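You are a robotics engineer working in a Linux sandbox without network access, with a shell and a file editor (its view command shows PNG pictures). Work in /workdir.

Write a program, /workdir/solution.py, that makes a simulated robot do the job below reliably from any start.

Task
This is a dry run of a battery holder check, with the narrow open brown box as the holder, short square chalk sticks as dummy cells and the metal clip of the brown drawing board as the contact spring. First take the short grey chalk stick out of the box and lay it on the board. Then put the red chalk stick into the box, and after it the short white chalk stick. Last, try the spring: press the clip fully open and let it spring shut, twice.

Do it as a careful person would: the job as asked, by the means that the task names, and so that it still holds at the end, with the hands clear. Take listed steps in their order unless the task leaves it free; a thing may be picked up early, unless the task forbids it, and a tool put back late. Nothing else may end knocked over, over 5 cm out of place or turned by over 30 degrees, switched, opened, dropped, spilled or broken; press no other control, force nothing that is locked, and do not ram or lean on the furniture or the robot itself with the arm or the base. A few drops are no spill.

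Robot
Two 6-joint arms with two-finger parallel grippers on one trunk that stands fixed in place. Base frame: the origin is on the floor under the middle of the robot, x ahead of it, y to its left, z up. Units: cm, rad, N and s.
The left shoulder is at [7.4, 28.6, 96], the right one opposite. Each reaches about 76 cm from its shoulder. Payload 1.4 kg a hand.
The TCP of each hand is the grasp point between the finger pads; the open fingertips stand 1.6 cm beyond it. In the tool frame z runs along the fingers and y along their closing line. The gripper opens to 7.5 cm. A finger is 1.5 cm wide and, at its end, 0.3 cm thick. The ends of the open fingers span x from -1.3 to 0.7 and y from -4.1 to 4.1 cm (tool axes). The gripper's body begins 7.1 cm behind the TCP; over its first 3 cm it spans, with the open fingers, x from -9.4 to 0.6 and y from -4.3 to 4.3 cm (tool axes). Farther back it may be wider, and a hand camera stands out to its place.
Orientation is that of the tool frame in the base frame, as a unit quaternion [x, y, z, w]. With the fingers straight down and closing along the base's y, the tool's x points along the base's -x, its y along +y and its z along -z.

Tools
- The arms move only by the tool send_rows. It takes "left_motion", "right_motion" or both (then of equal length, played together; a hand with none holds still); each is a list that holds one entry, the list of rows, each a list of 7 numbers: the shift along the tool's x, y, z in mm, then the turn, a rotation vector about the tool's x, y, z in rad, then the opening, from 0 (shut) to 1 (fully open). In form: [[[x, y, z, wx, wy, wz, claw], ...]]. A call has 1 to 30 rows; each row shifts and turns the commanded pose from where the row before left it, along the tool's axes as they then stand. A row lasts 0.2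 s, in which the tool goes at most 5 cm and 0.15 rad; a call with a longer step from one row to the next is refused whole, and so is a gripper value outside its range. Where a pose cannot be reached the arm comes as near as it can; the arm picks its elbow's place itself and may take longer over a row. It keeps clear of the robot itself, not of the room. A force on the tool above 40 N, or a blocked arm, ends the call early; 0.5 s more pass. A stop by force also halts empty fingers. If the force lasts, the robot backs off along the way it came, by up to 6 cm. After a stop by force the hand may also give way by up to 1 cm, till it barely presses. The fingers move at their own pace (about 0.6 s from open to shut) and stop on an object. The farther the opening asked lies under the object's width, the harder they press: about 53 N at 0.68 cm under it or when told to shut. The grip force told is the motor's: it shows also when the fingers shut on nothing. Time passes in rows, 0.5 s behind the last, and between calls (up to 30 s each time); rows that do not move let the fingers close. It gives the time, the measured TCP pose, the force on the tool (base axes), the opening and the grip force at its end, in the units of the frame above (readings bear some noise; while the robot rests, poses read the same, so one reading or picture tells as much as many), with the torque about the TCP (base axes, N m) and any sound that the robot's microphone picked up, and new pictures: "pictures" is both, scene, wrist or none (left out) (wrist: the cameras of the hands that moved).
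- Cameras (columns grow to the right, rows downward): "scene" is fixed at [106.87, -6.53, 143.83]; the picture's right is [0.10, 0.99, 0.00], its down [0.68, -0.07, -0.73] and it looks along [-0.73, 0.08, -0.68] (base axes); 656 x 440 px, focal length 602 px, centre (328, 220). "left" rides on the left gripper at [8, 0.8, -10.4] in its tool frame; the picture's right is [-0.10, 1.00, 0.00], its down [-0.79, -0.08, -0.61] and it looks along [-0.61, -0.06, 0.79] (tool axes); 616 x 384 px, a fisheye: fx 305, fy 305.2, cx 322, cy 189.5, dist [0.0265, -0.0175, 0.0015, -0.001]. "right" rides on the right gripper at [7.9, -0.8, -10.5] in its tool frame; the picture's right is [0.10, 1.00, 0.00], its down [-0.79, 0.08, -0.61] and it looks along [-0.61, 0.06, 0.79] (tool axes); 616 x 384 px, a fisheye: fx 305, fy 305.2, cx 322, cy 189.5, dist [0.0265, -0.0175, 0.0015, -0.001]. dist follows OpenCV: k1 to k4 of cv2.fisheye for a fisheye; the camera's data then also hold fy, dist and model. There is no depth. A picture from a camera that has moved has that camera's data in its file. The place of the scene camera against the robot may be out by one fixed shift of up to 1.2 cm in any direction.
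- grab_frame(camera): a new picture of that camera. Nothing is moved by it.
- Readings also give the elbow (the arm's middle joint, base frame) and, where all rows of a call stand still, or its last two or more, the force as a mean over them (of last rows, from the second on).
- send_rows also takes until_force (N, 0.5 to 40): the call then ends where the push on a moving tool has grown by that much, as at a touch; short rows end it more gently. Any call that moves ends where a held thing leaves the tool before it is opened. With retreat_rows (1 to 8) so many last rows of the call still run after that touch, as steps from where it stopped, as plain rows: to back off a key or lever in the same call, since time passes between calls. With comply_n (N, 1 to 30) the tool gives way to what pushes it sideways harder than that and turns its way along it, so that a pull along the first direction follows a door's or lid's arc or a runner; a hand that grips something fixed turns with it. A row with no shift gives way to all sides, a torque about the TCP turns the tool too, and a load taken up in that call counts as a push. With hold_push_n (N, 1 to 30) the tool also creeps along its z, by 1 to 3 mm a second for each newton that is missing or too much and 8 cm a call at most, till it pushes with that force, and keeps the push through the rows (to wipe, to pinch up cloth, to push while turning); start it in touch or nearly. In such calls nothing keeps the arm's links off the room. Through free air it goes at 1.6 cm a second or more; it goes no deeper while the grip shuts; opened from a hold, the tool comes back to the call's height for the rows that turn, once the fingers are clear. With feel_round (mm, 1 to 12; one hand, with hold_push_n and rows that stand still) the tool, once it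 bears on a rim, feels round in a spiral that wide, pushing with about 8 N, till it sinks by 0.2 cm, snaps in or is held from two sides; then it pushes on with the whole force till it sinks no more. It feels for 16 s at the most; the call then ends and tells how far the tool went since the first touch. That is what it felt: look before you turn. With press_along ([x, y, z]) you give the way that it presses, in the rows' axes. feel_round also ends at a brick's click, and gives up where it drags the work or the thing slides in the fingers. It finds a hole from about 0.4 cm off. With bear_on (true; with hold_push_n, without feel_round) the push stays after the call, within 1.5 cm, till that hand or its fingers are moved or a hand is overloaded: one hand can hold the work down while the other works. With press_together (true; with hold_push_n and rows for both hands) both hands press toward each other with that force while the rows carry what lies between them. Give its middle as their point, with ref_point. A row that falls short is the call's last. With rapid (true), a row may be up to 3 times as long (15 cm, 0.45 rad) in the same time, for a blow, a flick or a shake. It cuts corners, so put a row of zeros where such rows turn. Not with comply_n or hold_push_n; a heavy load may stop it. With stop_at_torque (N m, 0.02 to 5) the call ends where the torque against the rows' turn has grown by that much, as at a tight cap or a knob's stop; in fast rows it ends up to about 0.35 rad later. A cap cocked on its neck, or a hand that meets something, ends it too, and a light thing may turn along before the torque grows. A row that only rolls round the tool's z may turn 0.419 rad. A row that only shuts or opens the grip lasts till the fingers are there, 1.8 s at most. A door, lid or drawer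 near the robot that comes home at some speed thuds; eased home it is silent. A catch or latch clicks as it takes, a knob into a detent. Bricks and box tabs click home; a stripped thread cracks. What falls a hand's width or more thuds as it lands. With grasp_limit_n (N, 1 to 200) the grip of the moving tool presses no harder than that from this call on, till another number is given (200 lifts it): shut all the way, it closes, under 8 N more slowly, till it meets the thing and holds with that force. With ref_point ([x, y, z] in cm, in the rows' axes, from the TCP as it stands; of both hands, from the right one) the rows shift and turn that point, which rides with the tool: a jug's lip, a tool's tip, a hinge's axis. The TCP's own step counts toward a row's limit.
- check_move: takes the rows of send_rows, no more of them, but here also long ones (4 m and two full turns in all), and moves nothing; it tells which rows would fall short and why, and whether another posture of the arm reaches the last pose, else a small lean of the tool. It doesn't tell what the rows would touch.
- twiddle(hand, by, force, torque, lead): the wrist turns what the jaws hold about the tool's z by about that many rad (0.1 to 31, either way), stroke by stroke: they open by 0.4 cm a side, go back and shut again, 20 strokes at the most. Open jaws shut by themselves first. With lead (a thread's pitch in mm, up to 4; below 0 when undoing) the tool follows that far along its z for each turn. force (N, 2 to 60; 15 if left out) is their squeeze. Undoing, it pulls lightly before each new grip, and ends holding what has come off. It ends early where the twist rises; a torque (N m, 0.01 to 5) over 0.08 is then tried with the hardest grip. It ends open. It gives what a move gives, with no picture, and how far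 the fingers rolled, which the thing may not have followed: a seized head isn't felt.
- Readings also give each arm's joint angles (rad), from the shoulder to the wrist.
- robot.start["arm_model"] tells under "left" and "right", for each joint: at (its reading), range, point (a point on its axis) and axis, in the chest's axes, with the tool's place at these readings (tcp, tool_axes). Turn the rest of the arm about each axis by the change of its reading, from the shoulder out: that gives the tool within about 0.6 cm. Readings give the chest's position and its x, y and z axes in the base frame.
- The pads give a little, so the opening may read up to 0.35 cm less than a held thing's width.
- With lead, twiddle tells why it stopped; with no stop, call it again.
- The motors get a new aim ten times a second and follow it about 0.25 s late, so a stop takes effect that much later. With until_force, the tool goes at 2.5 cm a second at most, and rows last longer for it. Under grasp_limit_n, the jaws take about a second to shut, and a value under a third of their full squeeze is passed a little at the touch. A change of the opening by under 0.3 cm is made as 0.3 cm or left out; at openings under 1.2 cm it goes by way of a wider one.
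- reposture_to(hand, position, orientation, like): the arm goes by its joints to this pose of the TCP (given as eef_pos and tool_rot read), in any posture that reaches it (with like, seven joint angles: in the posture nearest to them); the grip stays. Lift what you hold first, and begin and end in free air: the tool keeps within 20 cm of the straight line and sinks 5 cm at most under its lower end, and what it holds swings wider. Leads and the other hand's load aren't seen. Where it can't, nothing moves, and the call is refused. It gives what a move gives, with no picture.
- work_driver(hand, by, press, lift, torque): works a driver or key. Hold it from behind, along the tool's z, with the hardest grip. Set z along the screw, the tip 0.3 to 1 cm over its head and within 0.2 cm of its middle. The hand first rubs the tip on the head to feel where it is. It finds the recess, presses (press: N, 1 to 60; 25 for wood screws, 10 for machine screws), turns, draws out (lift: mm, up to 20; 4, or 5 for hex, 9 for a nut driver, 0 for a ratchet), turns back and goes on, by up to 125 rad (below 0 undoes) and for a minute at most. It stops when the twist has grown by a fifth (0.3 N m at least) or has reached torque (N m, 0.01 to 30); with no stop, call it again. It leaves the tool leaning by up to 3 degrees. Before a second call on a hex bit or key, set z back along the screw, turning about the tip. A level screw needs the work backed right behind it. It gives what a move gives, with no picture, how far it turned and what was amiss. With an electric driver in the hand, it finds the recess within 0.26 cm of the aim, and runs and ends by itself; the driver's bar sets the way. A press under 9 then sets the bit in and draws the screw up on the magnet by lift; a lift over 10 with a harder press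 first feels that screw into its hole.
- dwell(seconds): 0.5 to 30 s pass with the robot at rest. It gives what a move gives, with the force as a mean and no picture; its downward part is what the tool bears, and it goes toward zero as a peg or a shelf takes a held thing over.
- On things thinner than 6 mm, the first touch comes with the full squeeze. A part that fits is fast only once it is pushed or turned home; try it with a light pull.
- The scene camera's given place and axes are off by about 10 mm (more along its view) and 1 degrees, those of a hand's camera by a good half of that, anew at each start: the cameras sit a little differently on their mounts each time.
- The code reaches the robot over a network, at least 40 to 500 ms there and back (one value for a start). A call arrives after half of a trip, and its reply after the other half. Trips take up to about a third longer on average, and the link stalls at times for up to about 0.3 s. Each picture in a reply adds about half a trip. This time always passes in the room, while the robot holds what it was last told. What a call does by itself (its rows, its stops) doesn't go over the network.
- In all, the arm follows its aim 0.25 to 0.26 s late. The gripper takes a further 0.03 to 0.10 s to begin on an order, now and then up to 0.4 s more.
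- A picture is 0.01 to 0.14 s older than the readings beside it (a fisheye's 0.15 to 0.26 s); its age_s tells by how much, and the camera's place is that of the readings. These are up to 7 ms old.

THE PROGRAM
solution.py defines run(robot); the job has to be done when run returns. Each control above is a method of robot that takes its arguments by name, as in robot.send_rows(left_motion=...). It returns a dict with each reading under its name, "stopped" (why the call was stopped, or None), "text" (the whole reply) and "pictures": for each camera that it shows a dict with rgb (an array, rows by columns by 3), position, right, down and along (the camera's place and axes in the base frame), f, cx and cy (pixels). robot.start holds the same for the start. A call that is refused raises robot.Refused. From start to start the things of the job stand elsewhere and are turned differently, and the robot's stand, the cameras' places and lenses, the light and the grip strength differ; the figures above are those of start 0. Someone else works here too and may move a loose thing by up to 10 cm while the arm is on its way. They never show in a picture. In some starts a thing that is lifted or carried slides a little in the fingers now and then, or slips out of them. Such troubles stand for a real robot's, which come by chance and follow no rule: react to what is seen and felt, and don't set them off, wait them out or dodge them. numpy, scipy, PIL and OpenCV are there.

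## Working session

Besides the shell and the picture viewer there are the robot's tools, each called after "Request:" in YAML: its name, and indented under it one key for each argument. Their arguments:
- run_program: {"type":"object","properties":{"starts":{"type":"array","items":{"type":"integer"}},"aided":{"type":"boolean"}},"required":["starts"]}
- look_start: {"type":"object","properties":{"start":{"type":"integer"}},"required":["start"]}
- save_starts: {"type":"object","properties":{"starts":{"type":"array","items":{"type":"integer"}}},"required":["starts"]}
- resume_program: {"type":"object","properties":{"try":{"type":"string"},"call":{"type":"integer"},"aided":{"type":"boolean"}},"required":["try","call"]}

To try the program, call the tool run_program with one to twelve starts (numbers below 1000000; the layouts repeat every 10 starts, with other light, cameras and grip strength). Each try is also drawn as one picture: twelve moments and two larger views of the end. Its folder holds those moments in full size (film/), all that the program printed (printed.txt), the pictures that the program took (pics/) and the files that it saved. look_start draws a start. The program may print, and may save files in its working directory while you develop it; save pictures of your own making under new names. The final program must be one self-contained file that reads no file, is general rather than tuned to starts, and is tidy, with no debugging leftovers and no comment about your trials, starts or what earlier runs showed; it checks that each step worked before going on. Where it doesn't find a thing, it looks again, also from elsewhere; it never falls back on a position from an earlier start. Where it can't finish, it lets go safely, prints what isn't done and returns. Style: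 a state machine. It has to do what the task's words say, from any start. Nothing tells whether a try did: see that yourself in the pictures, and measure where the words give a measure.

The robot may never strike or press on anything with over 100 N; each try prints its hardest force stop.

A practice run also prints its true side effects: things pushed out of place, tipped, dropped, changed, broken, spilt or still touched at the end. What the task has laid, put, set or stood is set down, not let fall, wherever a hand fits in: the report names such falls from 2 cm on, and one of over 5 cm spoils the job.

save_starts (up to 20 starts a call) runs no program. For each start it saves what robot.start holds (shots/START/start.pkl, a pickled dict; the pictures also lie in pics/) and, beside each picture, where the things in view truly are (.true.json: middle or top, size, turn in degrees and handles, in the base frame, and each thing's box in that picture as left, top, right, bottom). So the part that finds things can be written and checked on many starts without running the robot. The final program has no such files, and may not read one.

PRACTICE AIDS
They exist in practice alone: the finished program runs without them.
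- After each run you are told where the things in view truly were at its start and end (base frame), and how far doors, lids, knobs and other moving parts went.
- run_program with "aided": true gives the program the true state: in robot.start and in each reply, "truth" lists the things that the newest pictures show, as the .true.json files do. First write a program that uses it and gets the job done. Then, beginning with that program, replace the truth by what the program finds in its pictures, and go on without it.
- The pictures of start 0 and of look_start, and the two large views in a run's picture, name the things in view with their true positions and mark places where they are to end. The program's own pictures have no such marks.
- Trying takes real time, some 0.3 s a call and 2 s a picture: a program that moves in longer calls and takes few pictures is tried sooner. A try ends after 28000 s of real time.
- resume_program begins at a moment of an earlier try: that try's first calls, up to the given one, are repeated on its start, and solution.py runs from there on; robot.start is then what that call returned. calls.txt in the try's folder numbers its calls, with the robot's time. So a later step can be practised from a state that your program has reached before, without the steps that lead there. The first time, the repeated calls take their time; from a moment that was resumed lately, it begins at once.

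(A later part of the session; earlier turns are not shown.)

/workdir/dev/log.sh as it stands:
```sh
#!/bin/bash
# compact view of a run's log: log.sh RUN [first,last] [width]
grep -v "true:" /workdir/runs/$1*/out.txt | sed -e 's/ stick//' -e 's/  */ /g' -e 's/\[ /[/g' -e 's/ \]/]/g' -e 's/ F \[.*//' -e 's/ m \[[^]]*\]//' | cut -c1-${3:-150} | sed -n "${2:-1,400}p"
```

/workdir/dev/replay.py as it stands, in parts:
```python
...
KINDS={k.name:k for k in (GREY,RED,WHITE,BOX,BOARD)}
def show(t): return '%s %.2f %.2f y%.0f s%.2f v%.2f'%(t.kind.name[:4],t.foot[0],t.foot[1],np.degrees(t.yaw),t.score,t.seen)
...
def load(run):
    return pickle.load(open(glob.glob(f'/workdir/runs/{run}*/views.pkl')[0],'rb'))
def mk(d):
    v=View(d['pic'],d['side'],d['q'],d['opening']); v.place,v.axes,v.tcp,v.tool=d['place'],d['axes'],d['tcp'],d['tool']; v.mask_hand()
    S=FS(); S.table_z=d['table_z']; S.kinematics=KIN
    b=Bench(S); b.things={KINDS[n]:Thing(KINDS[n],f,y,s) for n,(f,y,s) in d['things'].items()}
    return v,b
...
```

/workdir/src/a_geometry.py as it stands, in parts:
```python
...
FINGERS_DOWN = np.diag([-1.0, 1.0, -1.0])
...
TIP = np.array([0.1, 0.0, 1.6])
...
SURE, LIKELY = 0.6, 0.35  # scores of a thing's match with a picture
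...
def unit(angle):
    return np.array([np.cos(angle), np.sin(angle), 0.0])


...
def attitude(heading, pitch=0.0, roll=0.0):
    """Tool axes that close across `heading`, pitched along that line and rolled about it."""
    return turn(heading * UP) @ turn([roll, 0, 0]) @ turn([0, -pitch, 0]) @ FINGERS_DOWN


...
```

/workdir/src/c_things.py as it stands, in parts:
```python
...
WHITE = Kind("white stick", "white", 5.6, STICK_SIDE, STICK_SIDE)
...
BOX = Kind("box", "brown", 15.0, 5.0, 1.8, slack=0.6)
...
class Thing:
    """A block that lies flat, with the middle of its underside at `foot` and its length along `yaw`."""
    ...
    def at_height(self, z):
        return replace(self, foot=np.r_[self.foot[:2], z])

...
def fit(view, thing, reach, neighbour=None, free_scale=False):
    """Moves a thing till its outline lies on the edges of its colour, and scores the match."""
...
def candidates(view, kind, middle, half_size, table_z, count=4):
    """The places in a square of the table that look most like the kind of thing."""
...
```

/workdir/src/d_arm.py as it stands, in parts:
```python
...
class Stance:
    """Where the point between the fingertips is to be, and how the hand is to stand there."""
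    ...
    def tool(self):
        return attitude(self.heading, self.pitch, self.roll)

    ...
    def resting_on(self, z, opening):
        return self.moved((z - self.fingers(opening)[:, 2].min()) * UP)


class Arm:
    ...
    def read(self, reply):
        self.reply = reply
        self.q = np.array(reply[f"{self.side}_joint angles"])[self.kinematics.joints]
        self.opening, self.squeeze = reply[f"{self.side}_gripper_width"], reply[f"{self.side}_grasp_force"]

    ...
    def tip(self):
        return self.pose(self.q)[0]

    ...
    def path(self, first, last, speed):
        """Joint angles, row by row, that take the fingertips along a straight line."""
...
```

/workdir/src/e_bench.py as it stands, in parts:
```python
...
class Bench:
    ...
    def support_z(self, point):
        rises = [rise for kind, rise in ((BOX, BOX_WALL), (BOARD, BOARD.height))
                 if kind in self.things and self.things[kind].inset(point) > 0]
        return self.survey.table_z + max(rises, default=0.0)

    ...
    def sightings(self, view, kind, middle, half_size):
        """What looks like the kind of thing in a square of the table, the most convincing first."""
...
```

```bash
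cd /workdir && grep -v "^   press\|review\|brown" runs/042_start143/out.txt | sed -e 's/ stick//' -e 's/  */ /g' -e 's/\[ /[/g' -e 's/ \]/]/g' -e 's/ F \[.*//' -e 's/ m \[[^]]*\]//' -e 's/boar [^|]*|//' -e 's/| grey [^|]*|/|/' -e 's/true: grey[^|]*|/true:/' -e 's/| draw.*//' | sed -n 22,125p | cut -c1-175
```

```text
 look#6 t47 [50.71 6.56 3.97] err [-0.12 -0.47 -0.03] tz 75.57 |  box 62.6 -13.7 y80 s0.93 v0.28 | red 54.3 -12.1 y10 s1.00 v0.82 | whit 48.1 -10.1 y103 s0.96 v1.00 | grey 50.
 true: sang [54.0, -11.9, 76.3] y-170.0 t0 | whit [47.8, -10.0, 76.3] y104.0 t0 
set_down grey t47 tip [50.71 6.56 3.97] w 0.62 3.4 hpr [39.54 27.5 0.]
check_laid grey t55 tip [50.99 6.75 3.65] w 1.22 0.0 hpr [39.26 27.5 0.]
 look#7 t58 [48.69 4.84 7.22] err [0.11 0.07 0.19] tz 75.54 |  box 62.9 -13.9 y83 s0.93 v0.45 | red 54.2 -12.1 y10 s0.99 v0.45 | whit 48.1 -10.1 y103 s0.96 v1.00 | grey 51.3 7
 true: sang [54.0, -11.9, 76.3] y-170.0 t0 | whit [47.8, -10.0, 76.3] y104.0 t0 
choose_step grey t58 tip [48.69 4.84 7.22] w 7.46 0.1 hpr [39.21 0. 0.]
find_stick red t58 tip [48.69 4.84 7.22] w 7.46 0.1 hpr [39.21 0. 0.]
 look#8 t62 [51.7 -13.04 6.86] err [0.17 0.04 -0.11] tz 75.57 |  box 63.2 -14.0 y92 s0.96 v0.61 | red 54.2 -12.0 y10 s0.97 v1.00 | whit 48.0 -10.1 y104 s0.92 v1.00 | grey 51.3
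 true: sang [54.0, -11.9, 76.3] y-170.0 t0 | whit [47.8, -10.0, 76.3] y104.0 t0 | will [62.9, -13.8, 76.9] y-90.0 t0 
align_with_stick red t62 tip [51.7 -13.04 6.86] w 7.46 0.1 hpr [20.38 0. 0.]
 look#9 t66 [54.01 -11.98 3.98] err [-0.21 0.06 -0.09] tz 75.60 |  box 63.2 -13.9 y92 s0.97 v0.55 | red 54.2 -12.1 y10 s1.00 v1.00 | whit 48.0 -10.1 y104 s0.82 v1.00 | grey 51
 true: sang [54.0, -11.9, 76.3] y-170.0 t0 | whit [47.8, -10.0, 76.3] y104.0 t0 | will [62.9, -13.8, 76.9] y-90.0 t0 
grasp red t66 tip [54.01 -11.98 3.98] w 2.83 0.2 hpr [10.26 10.31 0.]
lift red t75 tip [54.04 -11.82 0.29] w 0.62 3.5 hpr [10.35 10.31 0.]
 hold red 53.9 -11.8 y10 s1.00 v0.35 [-0.14 0.11 0.] 0.0 3.3
 look#10 t78 [54.06 -11.92 3.8] err [0.02 -0.1 -0.18] tz 75.63 |  box 63.3 -13.9 y86 s0.95 v0.47 | red 54.1 -11.9 y10 s0.00 v0.00 | whit 48.0 -10.1 y104 s0.84 v1.00 | grey 51.
 true: sang [53.9, -11.7, 79.8] y-170.0 t0 | whit [47.8, -10.0, 76.3] y104.0 t0 | will [62.9, -13.8, 76.9] y-90.0 t0 
carry red t78 tip [54.06 -11.92 3.8] w 0.62 3.3 hpr [10.35 10.31 0.]
 hold red 63.2 -17.0 y90 s1.00 v0.33 [-0.05 0.31 0.] -0.14 3.7
 look#11 t84 [63.52 -16.85 4.15] err [-0.05 0.21 0.13] tz 75.61 |  box 63.0 -13.9 y90 s0.99 v0.42 | red 63.5 -17.0 y86 s0.00 v0.00 | whit 47.8 -10.0 y102 s0.75 v1.00 | grey 51
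 true: sang [63.3, -16.5, 80.2] y-93.0 t18 | whit [47.8, -10.0, 76.3] y104.0 t0 | will [62.9, -13.8, 76.9] y-90.0 t0
set_down red t84 tip [63.52 -16.85 4.15] w 0.62 3.7 hpr [86.32 13.75 -17.19]
check_laid red t94 tip [63.47 -16.98 3.84] w 1.22 0.1 hpr [89.68 10.31 -17.19]
 look#12 t99 [60.45 -17.75 6.81] err [-0.21 0.13 -0.18] tz 75.62 |  box 63.3 -14.0 y89 s0.96 v0.81 | red 63.6 -17.1 y90 s0.97 v1.00 | whit 47.8 -10.0 y102 s0.75 v1.00 | grey 5
 true: sang [63.4, -16.9, 76.5] y-91.0 t0 | whit [47.8, -10.0, 76.3] y104.0 t0 | will [63.0, -13.8, 76.9] y-90.0 t0 
choose_step red t99 tip [60.45 -17.75 6.81] w 7.49 0.0 hpr [12.49 0. 0.]
find_stick white t99 tip [60.45 -17.75 6.81] w 7.49 0.0 hpr [12.49 0. 0.]
 look#13 t103 [45.22 -11.34 7.02] err [-0.02 -0.1 0.04] tz 75.64 |  box 63.6 -13.9 y90 s0.99 v0.24 | red 63.6 -17.1 y90 s0.97 v1.00 | whit 48.0 -10.1 y104 s0.81 v1.00 | grey 5
 true: sang [63.4, -16.9, 76.5] y-91.0 t0 | whit [47.8, -10.0, 76.3] y104.0 t0 | will [63.0, -13.8, 76.9] y-90.0 t0 
align_with_stick white t103 tip [45.22 -11.34 7.02] w 7.49 0.1 hpr [25.53 0. 0.]
 look#14 t108 [47.92 -10.14 4.07] err [-0.11 -0.02 0.09] tz 75.66 |  box 63.3 -14.2 y92 s1.00 v0.38 | red 63.6 -17.1 y90 s0.97 v1.00 | whit 47.9 -10.2 y104 s1.00 v1.00 | grey 
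 true: sang [63.4, -16.9, 76.5] y-91.0 t0 | whit [47.8, -10.0, 76.3] y104.0 t0 | will [63.0, -13.8, 76.9] y-90.0 t0 
grasp white t108 tip [47.92 -10.14 4.07] w 2.81 0.1 hpr [104.17 0. 0.]
lift white t120 tip [47.79 -10.05 0.2] w 0.62 3.9 hpr [103.57 0. 0.]
 hold whit 47.7 -10.2 y104 s1.00 v0.36 [-0.05 0.04 0.] 0.0 3.9
 look#15 t123 [47.71 -10.14 3.65] err [-0.08 -0.09 -0.33] tz 75.68 |  box 63.2 -14.1 y92 s1.00 v0.37 | red 63.6 -17.1 y90 s0.97 v1.00 | whit 47.7 -10.1 y104 s0.00 v0.00 | grey
 true: sang [63.4, -16.9, 76.5] y-91.0 t0 | whit [47.7, -10.0, 79.8] y103.0 t0 | will [63.0, -13.8, 76.9] y-90.0 t0 
carry white t123 tip [47.71 -10.14 3.65] w 0.62 3.9 hpr [103.57 0. 0.]
 hold whit 63.4 -10.7 y97 s1.00 v0.37 [-0.61 0.32 0.] -0.05 4.0
 look#16 t129 [63.67 -10.01 4.08] err [0.04 0.29 0.06] tz 75.67 |  box 63.1 -14.1 y89 s1.00 v0.50 | red 63.5 -17.2 y89 s1.00 v0.59 | whit 63.7 -10.1 y92 s0.00 v0.00 | grey 51.
 true: sang [63.4, -16.9, 76.5] y-91.0 t0 | whit [63.4, -9.9, 80.2] y98.0 t27 | will [63.0, -13.8, 76.9] y-90.0 t0 
set_down white t129 tip [63.67 -10.01 4.08] w 0.62 4.0 hpr [91.88 17.19 -20.63]
check_laid white t139 tip [63.8 -9.41 3.46] w 1.22 0.2 hpr [89.34 20.63 -20.63]
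 look#17 t144 [58.48 -11.7 6.74] err [-0.45 0.05 -0.25] tz 75.67 |  box 63.2 -14.0 y89 s0.98 v0.87 | red 63.6 -17.2 y89 s0.98 v1.00 | whit 63.9 -9.6 y92 s0.99 v1.00 | grey 51.
 true: sang [63.4, -16.9, 76.5] y-91.0 t0 | whit [63.8, -9.3, 76.5] y91.0 t0 | will [63.1, -13.8, 76.9] y-90.0 t0 
 !! Setback('the white does not lie where it should')
recover white t144 tip [58.48 -11.7 6.74] w 7.49 0.0 hpr [19.01 0. 0.]
choose_step white t147 tip [58.45 -11.69 6.68] w 7.49 0.0 hpr [19.01 0. 0.]
find_stick white t147 tip [58.45 -11.69 6.68] w 7.49 0.0 hpr [19.01 0. 0.]
 look#18 t149 [58.96 -11.51 7.3] err [0.15 -0.11 0.3] tz 75.67 |  box 63.2 -14.0 y89 s0.98 v0.88 | red 63.6 -17.2 y90 s0.98 v1.00 | whit 63.9 -9.6 y91 s0.99 v1.00 | grey 51.3 
 true: sang [63.4, -16.9, 76.5] y-91.0 t0 | whit [63.8, -9.3, 76.5] y91.0 t0 | will [63.1, -13.8, 76.9] y-90.0 t0 
align_with_stick white t149 tip [58.96 -11.51 7.3] w 7.49 0.1 hpr [19.39 0. 0.]
 look#19 t155 [63.78 -9.59 4.29] err [-0.16 -0.01 -0.4] tz 75.69 |  box 63.1 -14.0 y89 s1.00 v0.63 | red 63.5 -17.1 y89 s1.00 v0.51 | whit 64.0 -9.1 y92 s0.98 v0.94 | grey 51.
 true: sang [63.4, -16.9, 76.5] y-91.0 t0 | whit [63.8, -9.3, 76.5] y91.0 t0 | will [63.1, -13.8, 76.9] y-90.0 t0 
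grasp white t155 tip [63.78 -9.59 4.29] w 1.48 0.1 hpr [91.51 20.63 -20.63]
lift white t163 tip [63.92 -9.06 0.76] w 0.68 6.4 hpr [92.17 20.63 -20.63]
 !! Setback('stopped in row 3 (right hand): the held thing left the tool; the commanded pose is now the measured one')
recover white t164 tip [63.63 -9.09 1.54] w 0.62 3.5 hpr [92.17 20.63 -20.63]
 hold whit 63.2 -10.2 y98 s0.99 v0.44 [-1.09 0.21 0.] 0.0 3.3
 look#20 t167 [63.42 -9.13 3.52] err [-0.21 -0.04 -0.47] tz 75.70 |  box 63.2 -14.0 y89 s1.00 v0.44 | red 63.5 -17.1 y89 s1.00 v0.46 | whit 63.4 -9.1 y92 s0.00 v0.00 | grey 51
 true: sang [63.5, -16.9, 76.5] y-91.0 t0 | whit [63.4, -9.5, 79.2] y93.0 t11 | will [63.2, -13.8, 76.9] y-91.0 t0 
carry white t167 tip [63.42 -9.13 3.52] w 0.62 3.3 hpr [92.17 20.63 -20.63]
 hold whit 63.2 -11.5 y96 s0.90 v0.50 [-1.27 0.21 0.] -1.09 3.8
 look#21 t172 [63.48 -9.13 3.76] err [-0.27 0. -0.25] tz 75.69 |  box 63.2 -14.0 y89 s1.00 v0.45 | red 63.5 -17.1 y89 s1.00 v0.44 | whit 63.5 -10.2 y89 s0.00 v0.00 | grey 51.3
 true: sang [63.5, -16.9, 76.5] y-91.0 t0 | whit [63.4, -9.3, 79.3] y94.0 t15 | will [63.2, -13.8, 76.9] y-91.0 t0 
 hold whit 64.4 -12.9 y98 s0.99 v0.41 [1.29 0.3 0.] -2.36 3.6
 look#22 t177 [64.69 -11.79 4.24] err [0.19 -0.17 0.24] tz 75.69 |  box 63.2 -14.0 y89 s1.00 v0.52 | red 63.5 -17.2 y89 s1.00 v0.92 | whit 64.7 -14.2 y89 s0.00 v0.00 | grey 51
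 true: sang [63.5, -16.9, 76.5] y-91.0 t0 | whit [64.7, -12.1, 79.9] y91.0 t12 | will [63.2, -13.8, 76.9] y-91.0 t0 
 hold whit 63.3 -11.5 y96 s0.87 v0.53 [-1.34 0.18 0.] -1.08 3.4
 look#23 t181 [63.54 -9.06 3.62] err [-0.24 0.09 -0.39] tz 75.68 |  box 63.2 -14.0 y89 s1.00 v0.45 | red 63.5 -17.1 y89 s1.00 v0.46 | whit 63.5 -10.1 y89 s0.00 v0.00 | grey 51
 true: sang [63.5, -16.9, 76.5] y-91.0 t0 | whit [63.5, -9.3, 79.2] y94.0 t15 | will [63.2, -13.8, 76.9] y-91.0 t0 
 hold whit 64.4 -12.8 y97 s1.00 v0.40 [1.38 0.33 0.] -2.42 3.8
 look#24 t186 [64.72 -11.74 4.01] err [0.22 -0.18 0.02] tz 75.68 |  box 63.2 -14.0 y89 s1.00 v0.51 | red 63.5 -17.1 y89 s0.99 v0.92 | whit 64.7 -14.2 y89 s0.00 v0.00 | grey 51
 true: sang [63.5, -16.9, 76.5] y-91.0 t0 | whit [64.7, -12.0, 79.7] y91.0 t12 | will [63.2, -13.8, 76.9] y-91.0 t0 
 hold whit 63.4 -11.2 y96 s0.92 v0.50 [-1.16 0.16 0.] -1.04 3.7
 look#25 t190 [63.54 -9.03 3.86] err [-0.23 0.16 -0.15] tz 75.68 |  box 63.2 -14.0 y89 s1.00 v0.45 | red 63.5 -17.1 y89 s1.00 v0.44 | whit 63.5 -10.1 y89 s0.00 v0.00 | grey 51
 true: sang [63.5, -16.9, 76.5] y-91.0 t0 | whit [63.6, -9.2, 79.5] y94.0 t16 | will [63.2, -13.8, 76.9] y-91.0 t0 
 !! Setback('the hand does not come to rest over the box')
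recover white t190 tip [63.54 -9.03 3.86] w 0.62 3.7 hpr [89.21 34.38 -17.19]
choose_step white t200 tip [63.99 -8.72 6.75] w 1.22 0.0 hpr [89.21 34.38 -17.19]
find_stick white t200 tip [63.99 -8.72 6.75] w 1.22 0.0 hpr [89.21 34.38 -17.19]
 look#26 t205 [59.2 -12.79 6.9] err [-0.01 -0.22 -0.1] tz 75.68 |  box 63.2 -14.0 y90 s0.97 v0.88 | red 63.5 -17.2 y89 s0.95 v1.00 | whit 63.9 -9.6 y89 s0.96 v1.00 | grey 51.3
 true: sang [63.4, -16.9, 76.5] y-91.0 t0 | whit [63.8, -9.3, 76.5] y89.0 t0 | will [63.1, -13.8, 76.9] y-91.0 t0 
align_with_stick white t205 tip [59.2 -12.79 6.9] w 7.46 0.1 hpr [18.13 0. 0.]
 look#27 t211 [63.91 -9.57 4.71] err [0.05 0. 0.] tz 75.68 |  box 63.1 -14.0 y89 s1.00 v0.58 | red 63.5 -17.2 y89 s1.00 v0.46 | whit 63.9 -9.0 y90 s0.99 v0.93 | grey 51.3 7.1 
 true: sang [63.4, -16.9, 76.5] y-91.0 t0 | whit [63.8, -9.3, 76.5] y89.0 t0 | will [63.1, -13.8, 76.9] y-91.0 t0 
grasp white t211 tip [63.91 -9.57 4.71] w 1.53 0.0 hpr [89.09 20.63 -20.63]
lift white t221 tip [64.02 -9.28 0.79] w 0.62 2.8 hpr [89.71 20.63 -20.63]
 hold whit 63.5 -10.2 y97 s1.00 v0.40 [-1.01 0.33 0.] 0.0 2.8
 look#28 t224 [63.86 -9.18 3.66] err [-0.16 0.1 -0.34] tz 75.68 |  box 63.3 -14.0 y89 s1.00 v0.45 | red 63.6 -17.2 y89 s1.00 v0.48 | whit 63.9 -9.2 y90 s0.00 v0.00 | grey 51.3
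 true: sang [63.6, -16.9, 76.5] y-91.0 t0 | whit [63.9, -9.3, 79.3] y90.0 t16 | will [63.3, -13.8, 76.9] y-91.0 t0 
carry white t224 tip [63.86 -9.18 3.66] w 0.62 2.8 hpr [89.71 20.63 -20.63]
 hold whit 63.6 -11.5 y95 s0.92 v0.48 [-1.12 0.19 0.] -1.01 2.7
 look#29 t229 [63.79 -9.34 3.72] err [-0.09 -0.07 -0.28] tz 75.67 |  box 63.3 -14.0 y89 s1.00 v0.46 | red 63.6 -17.2 y89 s1.00 v0.50 | whit 63.8 -10.3 y89 s0.00 v0.00 | grey 5
 true: sang [63.6, -16.9, 76.5] y-91.0 t0 | whit [63.8, -9.3, 79.3] y93.0 t18 | will [63.3, -13.8, 76.9] y-91.0 t0 
 hold whit 64.3 -12.9 y95 s1.00 v0.40 [1.23 0.29 0.] -2.13 3.1
 look#30 t233 [64.66 -11.96 4.06] err [0.03 -0.05 0.06] tz 75.67 |  box 63.3 -14.0 y89 s1.00 v0.52 | red 63.6 -17.2 y89 s1.00 v0.90 | whit 64.6 -14.1 y89 s0.00 v0.00 | grey 51
 true: sang [63.6, -16.9, 76.5] y-91.0 t0 | whit [64.7, -12.0, 79.7] y89.0 t16 | will [63.3, -13.8, 76.9] y-91.0 t0 
 hold whit 63.5 -11.4 y96 s0.93 v0.47 [-1.22 0.21 0.] -0.9 2.8
 look#31 t237 [63.71 -9.23 4.06] err [-0.17 0.14 0.05] tz 75.67 |  box 63.3 -14.0 y89 s1.00 v0.46 | red 63.6 -17.2 y88 s1.00 v0.43 | whit 63.7 -10.1 y89 s0.00 v0.00 | grey 51.
 true: sang [63.6, -16.9, 76.5] y-91.0 t0 | whit [63.8, -9.2, 79.6] y93.0 t18 | will [63.3, -13.8, 76.9] y-91.0 t0 
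 hold whit 64.3 -12.9 y94 s1.00 v0.41 [1.19 0.29 0.] -2.13 3.4
 look#32 t242 [64.61 -12.01 3.94] err [-0.01 -0.09 -0.06] tz 75.67 |  box 63.3 -14.0 y89 s1.00 v0.51 | red 63.6 -17.2 y89 s1.00 v0.92 | whit 64.6 -14.1 y89 s0.00 v0.00 | grey 
```

```bash
cd /workdir && grep -v "^   press\|review\|brown" runs/042_start143/out.txt | sed -e 's/ stick//' -e 's/  */ /g' -e 's/\[ /[/g' -e 's/ \]/]/g' -e 's/ F \[.*//' -e 's/ m \[[^]]*\]//' -e 's/boar [^|]*|//' -e 's/| grey [^|]*|/|/' -e 's/true: grey[^|]*|/true:/' -e 's/| draw.*//' -e 's/| red [^|]*//' -e 's/sang [^|]*| //' | awk '/^(grasp|lift|set_down|check_laid|recover| !!|find_)/{print; p=1; next} /true:/{if(p)print; p=0}' | sed -n 30,90p | cut -c1-150; dev/log.sh 042_start142 | grep -B7 -A3 '!!' | cut -c1-140
```

```text
lift white t163 tip [63.92 -9.06 0.76] w 0.68 6.4 hpr [92.17 20.63 -20.63]
 !! Setback('stopped in row 3 (right hand): the held thing left the tool; the commanded pose is now the measured one')
recover white t164 tip [63.63 -9.09 1.54] w 0.62 3.5 hpr [92.17 20.63 -20.63]
 true: whit [63.4, -9.5, 79.2] y93.0 t11 | will [63.2, -13.8, 76.9] y-91.0 t0 
 !! Setback('the hand does not come to rest over the box')
recover white t190 tip [63.54 -9.03 3.86] w 0.62 3.7 hpr [89.21 34.38 -17.19]
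find_stick white t200 tip [63.99 -8.72 6.75] w 1.22 0.0 hpr [89.21 34.38 -17.19]
 true: whit [63.8, -9.3, 76.5] y89.0 t0 | will [63.1, -13.8, 76.9] y-91.0 t0 
grasp white t211 tip [63.91 -9.57 4.71] w 1.53 0.0 hpr [89.09 20.63 -20.63]
lift white t221 tip [64.02 -9.28 0.79] w 0.62 2.8 hpr [89.71 20.63 -20.63]
 true: whit [63.9, -9.3, 79.3] y90.0 t16 | will [63.3, -13.8, 76.9] y-91.0 t0 
 !! Setback('the hand does not come to rest over the box')
recover white t246 tip [63.69 -9.24 3.84] w 0.62 2.5 hpr [88.87 34.38 -17.19]
 true: whit [63.6, -9.2, 79.2] y93.0 t18 | will [63.3, -13.8, 76.9] y-91.0 t0 
 !! Setback('the hand does not come to rest over the box')
recover white t272 tip [64.75 -12.23 4.05] w 0.62 2.7 hpr [89.29 20.63 -17.19]
 true: whit [64.7, -12.2, 79.7] y90.0 t17 | will [63.3, -13.8, 76.9] y-91.0 t0 
 !! Setback('the hand does not come to rest over the box')
recover white t298 tip [63.84 -9.12 4.09] w 0.62 2.6 hpr [89.12 34.38 -17.19]
find_stick white t307 tip [64.44 -8.71 6.76] w 1.22 0.0 hpr [89.12 34.38 -17.19]
 true: whit [64.6, -8.9, 77.3] y96.0 t18 | will [64.0, -13.6, 76.9] y-90.0 t0 
grasp white t352 tip [65.06 -8.55 4.24] w 2.76 0.0 hpr [90.15 20.63 -24.06]
 !! Setback('the fingers do not get down beside the white')
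recover white t357 tip [65.73 -8.22 2.11] w 1.46 0.0 hpr [92.17 20.63 -24.06]
find_stick white t360 tip [65.74 -8.2 7.04] w 1.46 0.0 hpr [92.17 20.63 -24.06]
 true: whit [65.3, -8.6, 77.4] y99.0 t50 | will [65.2, -13.2, 76.9] y-87.0 t0 
grasp white t387 tip [65.39 -8.16 4.15] w 1.48 0.0 hpr [90.86 17.19 -27.5]
lift white t395 tip [65.71 -7.99 0.87] w 0.65 5.0 hpr [92.18 17.19 -27.5]
 true: whit [65.8, -8.6, 79.3] y93.0 t95 | will [65.3, -13.2, 76.9] y-87.0 t0 
set_down white t403 tip [65.63 -9.72 3.6] w 0.65 4.6 hpr [92.79 24.06 -24.06]
check_laid white t413 tip [66.28 -9.55 3.96] w 1.22 0.1 hpr [92.48 24.06 -24.06]
 true: whit [66.4, -10.2, 76.8] y90.0 t90 | will [65.5, -13.1, 76.9] y-88.0 t0 
find_stick red t424 tip [24.97 -39.92 21.02] w 7.49 0.1 hpr [0. 0. 0.]
 true: whit [66.4, -10.2, 76.8] y90.0 t90 | will [65.5, -13.1, 76.9] y-88.0 t0 
find_clip red t430 tip [60.27 -17.97 6.83] w 7.49 0.0 hpr [12.77 0. 0.]
 true: whit [66.4, -10.2, 76.8] y90.0 t90 
find_clip red t481 tip [52.87 29.59 5.52] w 0.0 44.3 hpr [87.65 0. 0.]
 true: whit [66.4, -10.2, 76.8] y90.0 t90 
find_stick red t512 tip [24.99 39.82 21.12] w 7.46 0.1 hpr [0. 0. 0.]
 true: whit [66.4, -10.2, 76.8] y90.0 t90 | will [65.5, -13.1, 76.9] y-88.0 t0 
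choose_step white t142 tip [25.03 -39.93 20.58] w 7.44 0.0 hpr [0. 0. 0.]
find_clip white t142 tip [25.03 -39.93 20.58] w 7.44 0.0 hpr [0. 0. 0.]
 look#18 t146 [37.93 8.77 15.03] err [-0.01 -0.06 0.02] tz 76.35 | boar 49.8 17.8 y-94 s0.95 v0.47 | box 58.2 -7.8 y90 s1.00 v1.00 | red 58.
 look#19 t151 [47.37 8.39 10.95] err [-0.24 2.49 -0.1] tz 76.30 | boar 49.8 17.8 y-94 s0.95 v0.47 | box 58.0 -8.0 y93 s0.99 v0.30 | red 58.5
 look#20 t157 [47.29 4.61 7.58] err [-0.51 -0.26 -0.44] tz 76.28 | boar 49.8 17.8 y-94 s0.95 v0.47 | box 58.3 -8.0 y89 s0.99 v0.55 | red 58.
 look#21 t161 [40.26 12.16 11.68] err [0.07 -0.04 -0.33] tz 76.27 | boar 49.8 17.8 y-94 s0.95 v0.47 | box 58.3 -8.0 y89 s0.99 v0.55 | red 58
 look#22 t166 [48.77 0.92 5.12] err [0.07 0.3 -0.67] tz 76.30 | boar 49.8 17.8 y-94 s0.95 v0.47 | box 58.1 -8.2 y90 s1.00 v0.86 | red 58.5 -
 !! Setback('the board is not where it was')
recover white t166 tip [48.77 0.92 5.12] w 0.0 40.0 hpr [-93.75 6.88 3.44]
choose_step white t169 tip [48.88 1.13 6.72] w 0.0 39.6 hpr [-93.75 6.88 3.44]
find_clip white t169 tip [48.88 1.13 6.72] w 0.0 39.6 hpr [-93.75 6.88 3.44]
```

```bash
cd /workdir && python - <<'E'
exec(open('dev/replay.py').read())
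V=load('038_start31')
for i in range(19,30):
    v,b=mk(V[i]); box=b.things[BOX]
    t=[t for t in V[i]['truth'] if t['name'].startswith('white')]
    L=b.sightings(v,WHITE,box.foot,10)
    raw=[fit(v,c.at_height(b.support_z(c.foot)),0.6,box) for c in candidates(v,WHITE,box.foot,10,V[i]['table_z'])]
    print(i,v.place,[show(x) for x in L[:1]],'raw',[show(x) for x in raw[:1]],[(x['centre'],x['yaw'],x['tilt']) for x in t])
V=load('042_start143')
for i in range(len(V)):
    t=[t for t in V[i]['truth'] if t['name'].startswith('white')]
    if not t or t[0]['centre'][2]<76.7 or V[i]['held']: continue
    v,b=mk(V[i]); box=b.things[BOX]
    L=b.sightings(v,WHITE,box.foot,10)
    if np.linalg.norm((v.place-box.foot)[:2])<20: print(i,v.place,[show(x) for x in L[:1]],[(x['centre'],x['yaw'],x['tilt']) for x in t])
E
```

```text
19 [ 46.38 -16.06  89.88] ['whit 59.87 -10.04 y77 s0.38 v1.00'] raw ['whit 60.37 -8.91 y77 s0.29 v0.80'] [([58.4, -9.2, 77.3], -86.0, 18)]
20 [ 46.12 -15.96  90.95] ['whit 59.95 -10.06 y84 s0.44 v1.00'] raw ['whit 59.95 -9.76 y84 s0.59 v0.97'] [([58.4, -9.2, 77.3], -86.0, 18)]
21 [ 55.29 -23.61  89.82] ['whit 59.27 -9.40 y89 s1.00 v0.90'] raw ['whit 59.27 -9.40 y89 s1.00 v0.90'] [([58.4, -9.2, 77.3], -86.0, 18)]
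22 [ 46.53 -15.68  89.83] ['whit 60.09 -10.07 y81 s0.44 v1.00'] raw ['whit 60.26 -8.94 y81 s0.49 v0.92'] [([58.4, -9.2, 77.3], -86.0, 18)]
23 [ 46.26 -16.33  90.73] ['whit 59.96 -10.08 y84 s0.40 v1.00'] raw ['whit 59.96 -9.76 y84 s0.55 v0.95'] [([58.4, -9.2, 77.3], -86.0, 18)]
24 [ 55.51 -22.11  90.68] ['whit 59.25 -9.49 y90 s1.00 v0.92'] raw ['whit 59.25 -9.49 y90 s1.00 v0.92'] [([58.4, -9.2, 77.3], -86.0, 18)]
25 [46.9  -4.44 91.18] ['whit 59.78 -9.98 y77 s1.00 v0.95'] raw ['whit 60.00 -9.97 y74 s0.71 v0.92'] [([58.4, -9.2, 77.3], -86.0, 18)]
26 [ 47.13 -15.61  90.53] ['whit 59.93 -10.07 y84 s0.41 v1.00'] raw ['whit 59.93 -9.73 y84 s0.61 v0.95'] [([58.4, -9.2, 77.3], -86.0, 18)]
27 [ 46.02 -16.    90.76] ['whit 60.00 -10.07 y84 s0.45 v1.00'] raw ['whit 60.01 -9.77 y84 s0.53 v0.96'] [([58.4, -9.2, 77.3], -86.0, 18)]
28 [ 56.27 -23.76  89.48] ['whit 59.26 -9.40 y90 s1.00 v0.91'] raw ['whit 59.26 -9.40 y90 s1.00 v0.91'] [([58.4, -9.2, 77.3], -86.0, 18)]
29 [ 58.13 -20.11  89.53] ['whit 59.10 -9.55 y92 s1.00 v0.93'] raw ['whit 59.10 -9.55 y92 s1.00 v0.93'] [([58.4, -9.2, 77.3], -86.0, 18)]
46 [ 47.04 -17.47  90.5 ] [] [([64.6, -8.9, 77.3], 96.0, 18)]
47 [ 46.51 -15.92  90.68] ['whit 70.50 -17.21 y87 s0.40 v0.87'] [([64.6, -8.9, 77.3], 96.0, 18)]
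48 [ 48.3  -23.89  90.1 ] ['whit 66.24 -8.51 y78 s0.53 v0.57'] [([64.6, -8.9, 77.3], 96.0, 18)]
49 [ 55.76 -26.37  91.94] ['whit 65.27 -8.50 y89 s1.00 v0.91'] [([64.6, -8.9, 77.3], 96.0, 18)]
50 [47.59 -4.76 92.05] ['whit 65.50 -9.12 y75 s0.92 v0.95'] [([64.6, -8.9, 77.3], 96.0, 18)]
51 [ 59.97 -21.85  87.48] ['whit 65.19 -8.49 y90 s1.00 v0.87'] [([64.6, -8.9, 77.3], 96.0, 18)]
52 [ 62.35 -21.48  87.66] ['whit 64.90 -8.50 y92 s1.00 v0.88'] [([64.6, -8.9, 77.3], 96.0, 18)]
53 [ 46.23 -15.6   90.61] [] [([65.3, -8.6, 77.4], 99.0, 50)]
54 [ 46.6  -16.31  90.94] [] [([65.3, -8.6, 77.4], 99.0, 50)]
55 [ 62.07 -21.92  87.3 ] ['whit 65.71 -8.13 y91 s1.00 v0.87'] [([65.3, -8.6, 77.4], 99.0, 50)]
56 [ 61.81 -20.25  88.63] ['whit 65.69 -8.23 y92 s1.00 v0.92'] [([65.3, -8.6, 77.4], 99.0, 50)]
59 [ 46.64 -16.72  90.48] ['whit 66.99 -10.32 y101 s0.99 v1.00'] [([66.4, -10.2, 76.8], 90.0, 90)]
60 [ 47.74 -21.46  90.6 ] ['whit 66.95 -10.25 y101 s0.97 v0.69'] [([66.4, -10.2, 76.8], 90.0, 90)]
68 [ 47.87 -20.86  90.53] ['whit 66.94 -10.25 y101 s0.96 v0.76'] [([66.4, -10.2, 76.8], 90.0, 90)]
```

```bash
cd /workdir && cat > dev/h1.py <<'E'
exec(open('/workdir/dev/replay.py').read())
import copy,os
def hpr(tool):
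    m=tool@FINGERS_DOWN.T   # Rz(h) Rx(r) Ry(-p)
    h,r,p=Rotation.from_matrix(m).as_euler('ZXY'); return h,-p,r
for run in sorted(sum([glob.glob(f'runs/{a}*') for a in sys.argv[1:]],[])):
    V=load(os.path.basename(run)); prev=None; out=[]
    for i,d in enumerate(V):
        if not d['held']: prev=None; continue
        v,b=mk(d); kind=KINDS[d['held']]; h,p,r=hpr(v.tool); tip=v.tcp+v.tool@TIP
        if prev is None:
            op=V[i-1]['opening']; p0=p; depth=Stance(np.zeros(3),0,p,r).resting_on(0,op).tip[2]; ahead=0; a_old=0; out.append('| '+kind.name[:1])
        v.colours
        w=copy.copy(v); R=attitude(0,p0)@v.tool.T; w.place,w.axes=R@(v.place-tip),R@v.axes
        s=fit(w,Thing(kind,np.array([ahead,0,-depth]),0),1.2)
        o=fit(v,Thing(kind,tip+a_old*unit(h),h),1.2)
        if o.score>SURE: a_old=(o.foot-tip)@unit(h)
        if s.score>SURE and s.seen>0.2: ahead=s.foot[0]
        out.append('%.2f(%.2f)'%(s.foot[0],a_old)+('' if s.score>0.8 and s.seen>0.2 else '[s%.2f v%.2f]'%(s.score,s.seen))); prev=i
    print(os.path.basename(run)[9:],' '.join(out)[:330])
E
python dev/h1.py 042 038 037
```

```text
20 | g 0.49(0.14)[s1.00 v0.18] -0.30(-0.45) | r -0.02(-0.02) -0.07(-0.04) | w 0.15(0.14) -0.05(-0.41)
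21 | g 0.45(0.17) -0.17(-0.45) | r 0.09(0.08) 0.21(0.21) 0.28(-0.10) 0.57(0.56) 0.30(0.12) | w 0.23(0.18) -0.03(-0.56)
22 | g 0.64(0.41)[s1.00 v0.18] 0.04(-0.17) | r -0.09(-0.10) -0.01(-0.18) | w -0.05(-0.06) 0.22(-0.30) -0.07(-0.87)
23 | g 0.69(0.19)[s0.98 v0.16] 0.13(-0.34) | r -0.38(-0.44) -0.33(-0.49) | w 0.03(0.03) 0.18(-0.34)
24 | g 0.33(0.17) -0.10(-0.20) | r 0.11(0.11) 0.08(0.07) | w 0.05(0.05) 0.03(-0.05)
28 | g 0.40(-0.00)[s0.98 v0.19] -0.15(-0.52) -0.23(-0.58) | r 0.17(0.16) 0.16(0.01) | w 0.11(0.11) 0.10(-0.43)
30 | g 0.50(0.14)[s0.97 v0.20] -0.08(-0.41) | r -0.12(-0.11) -0.01(0.03) | w 0.00(-0.01) -0.22(-0.69)
31 | g 0.56(0.27)[s0.86 v0.19] -0.13(-0.40) | r 0.31(0.31) 0.41(0.43) | w 0.29(0.21) 0.31(0.21)[s0.47 v0.31] -0.14(-0.65) -0.05(-0.74) | w -0.62(-0.89)
32 | g -0.23(-0.42) -0.69(-0.85) | r -0.16(-0.20) -0.08(-0.26) | w 0.04(0.05) 0.16(-0.36)
33 
45 | g 0.34(0.12) -0.23(-0.42) -0.35(-0.57) | r -0.04(-0.08) -0.08(-0.22) | w -0.09(-0.09) -0.05(-0.62)
46 | g 0.35(0.20)[s1.00 v0.19] -0.19(-0.30) -0.17(-0.29) | r 0.12(0.12) 0.15(0.16) | w -0.09(-0.08) -0.10(-0.11)
47 | g 0.71(0.38)[s1.00 v0.16] 0.05(-0.30) | r 0.28(0.28) 0.25(0.26) | w 0.09(0.08) 0.10(-0.31)
59 | g 0.27(0.07) -0.16(-0.32) -0.21(-0.34) | r 0.05(0.04) 0.06(0.07) | w 0.14(0.14) 0.05(-0.38)
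106 | g 0.37(0.21)[s1.00 v0.18] -0.17(-0.31) | r 0.03(0.04) 0.06(0.05) | w 0.00(-0.01) -0.03(-0.05)
114 | g 0.25(0.09) -0.44(-0.62) | r -0.01(-0.00) 0.05(0.04) | w 0.02(0.02) -0.01(-0.11)
116 | g 0.54(0.39)[s1.00 v0.17] -0.03(-0.16) | r 0.09(0.08) 0.06(0.06) | w 0.07(0.07) -0.04(-0.04)
117 | g 0.42(0.20)[s1.00 v0.18] -0.04(-0.22) | r -0.00(-0.00) 0.03(0.07) | w 0.10(0.10) 0.09(-0.35)
120 | g 0.50(0.07)[s0.97 v0.19] -0.11(-0.45) | r -0.10(-0.10) -0.14(-0.12) | w 0.16(0.14) -0.14(-0.49)
128 | g 0.90(0.53)[s1.00 v0.15] 0.37(-0.02) | r 0.09(0.08) 0.08(-0.07) | w 0.11(0.11) 0.11(-0.23)
132 | g -0.03(-0.25) -0.56(-0.72) | r -0.22(-0.23) -0.28(-0.46) | w 0.02(0.02) 0.01(-0.55)
142 | g 0.43(0.21)[s0.97 v0.16] -0.15(-0.34) | r -0.09(-0.11) -0.15(-0.32) | w -0.00(-0.01) -0.09(-0.64)
143 | g 0.72(0.33)[s0.31 v0.38] 0.06(-0.39) | r -0.07(-0.14) 0.01(-0.20) | w -0.04(-0.05) -0.06(-0.65) | w -0.63(-1.09) -0.59(-2.37) -0.60(-1.09) -0.63(-2.42) -0.51(-1.04) -0.50(-2.20) | w -0.45(-1.00) -0.35(-2.13) -0.35(-0.90) -0.34(-2.13) -0.38(-0.93) -0.22(-1.91) -0.24(-1.95) -0.30(-0.84) -0.43(-2.27) -0.32(-0.89) -0.28(-2.01) -0
154 | g 0.61(0.00)[s1.00 v0.18] -0.13(-0.31) | r -0.15(-0.14) -0.09(-0.11) | w 0.13(0.13) 0.13(0.13)
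31 | g 0.59(0.30)[s0.90 v0.15] -0.05(-0.31) | r 0.15(0.14) 0.15(0.15) | w 0.20(0.15) 0.18(0.15)[s0.51 v0.30]
33 | g 1.16(0.57)[s0.94 v0.15] 0.34(-0.14) | r 0.00(-0.07) 0.04(-0.71) | w 0.05(0.05) 0.07(0.20)
```

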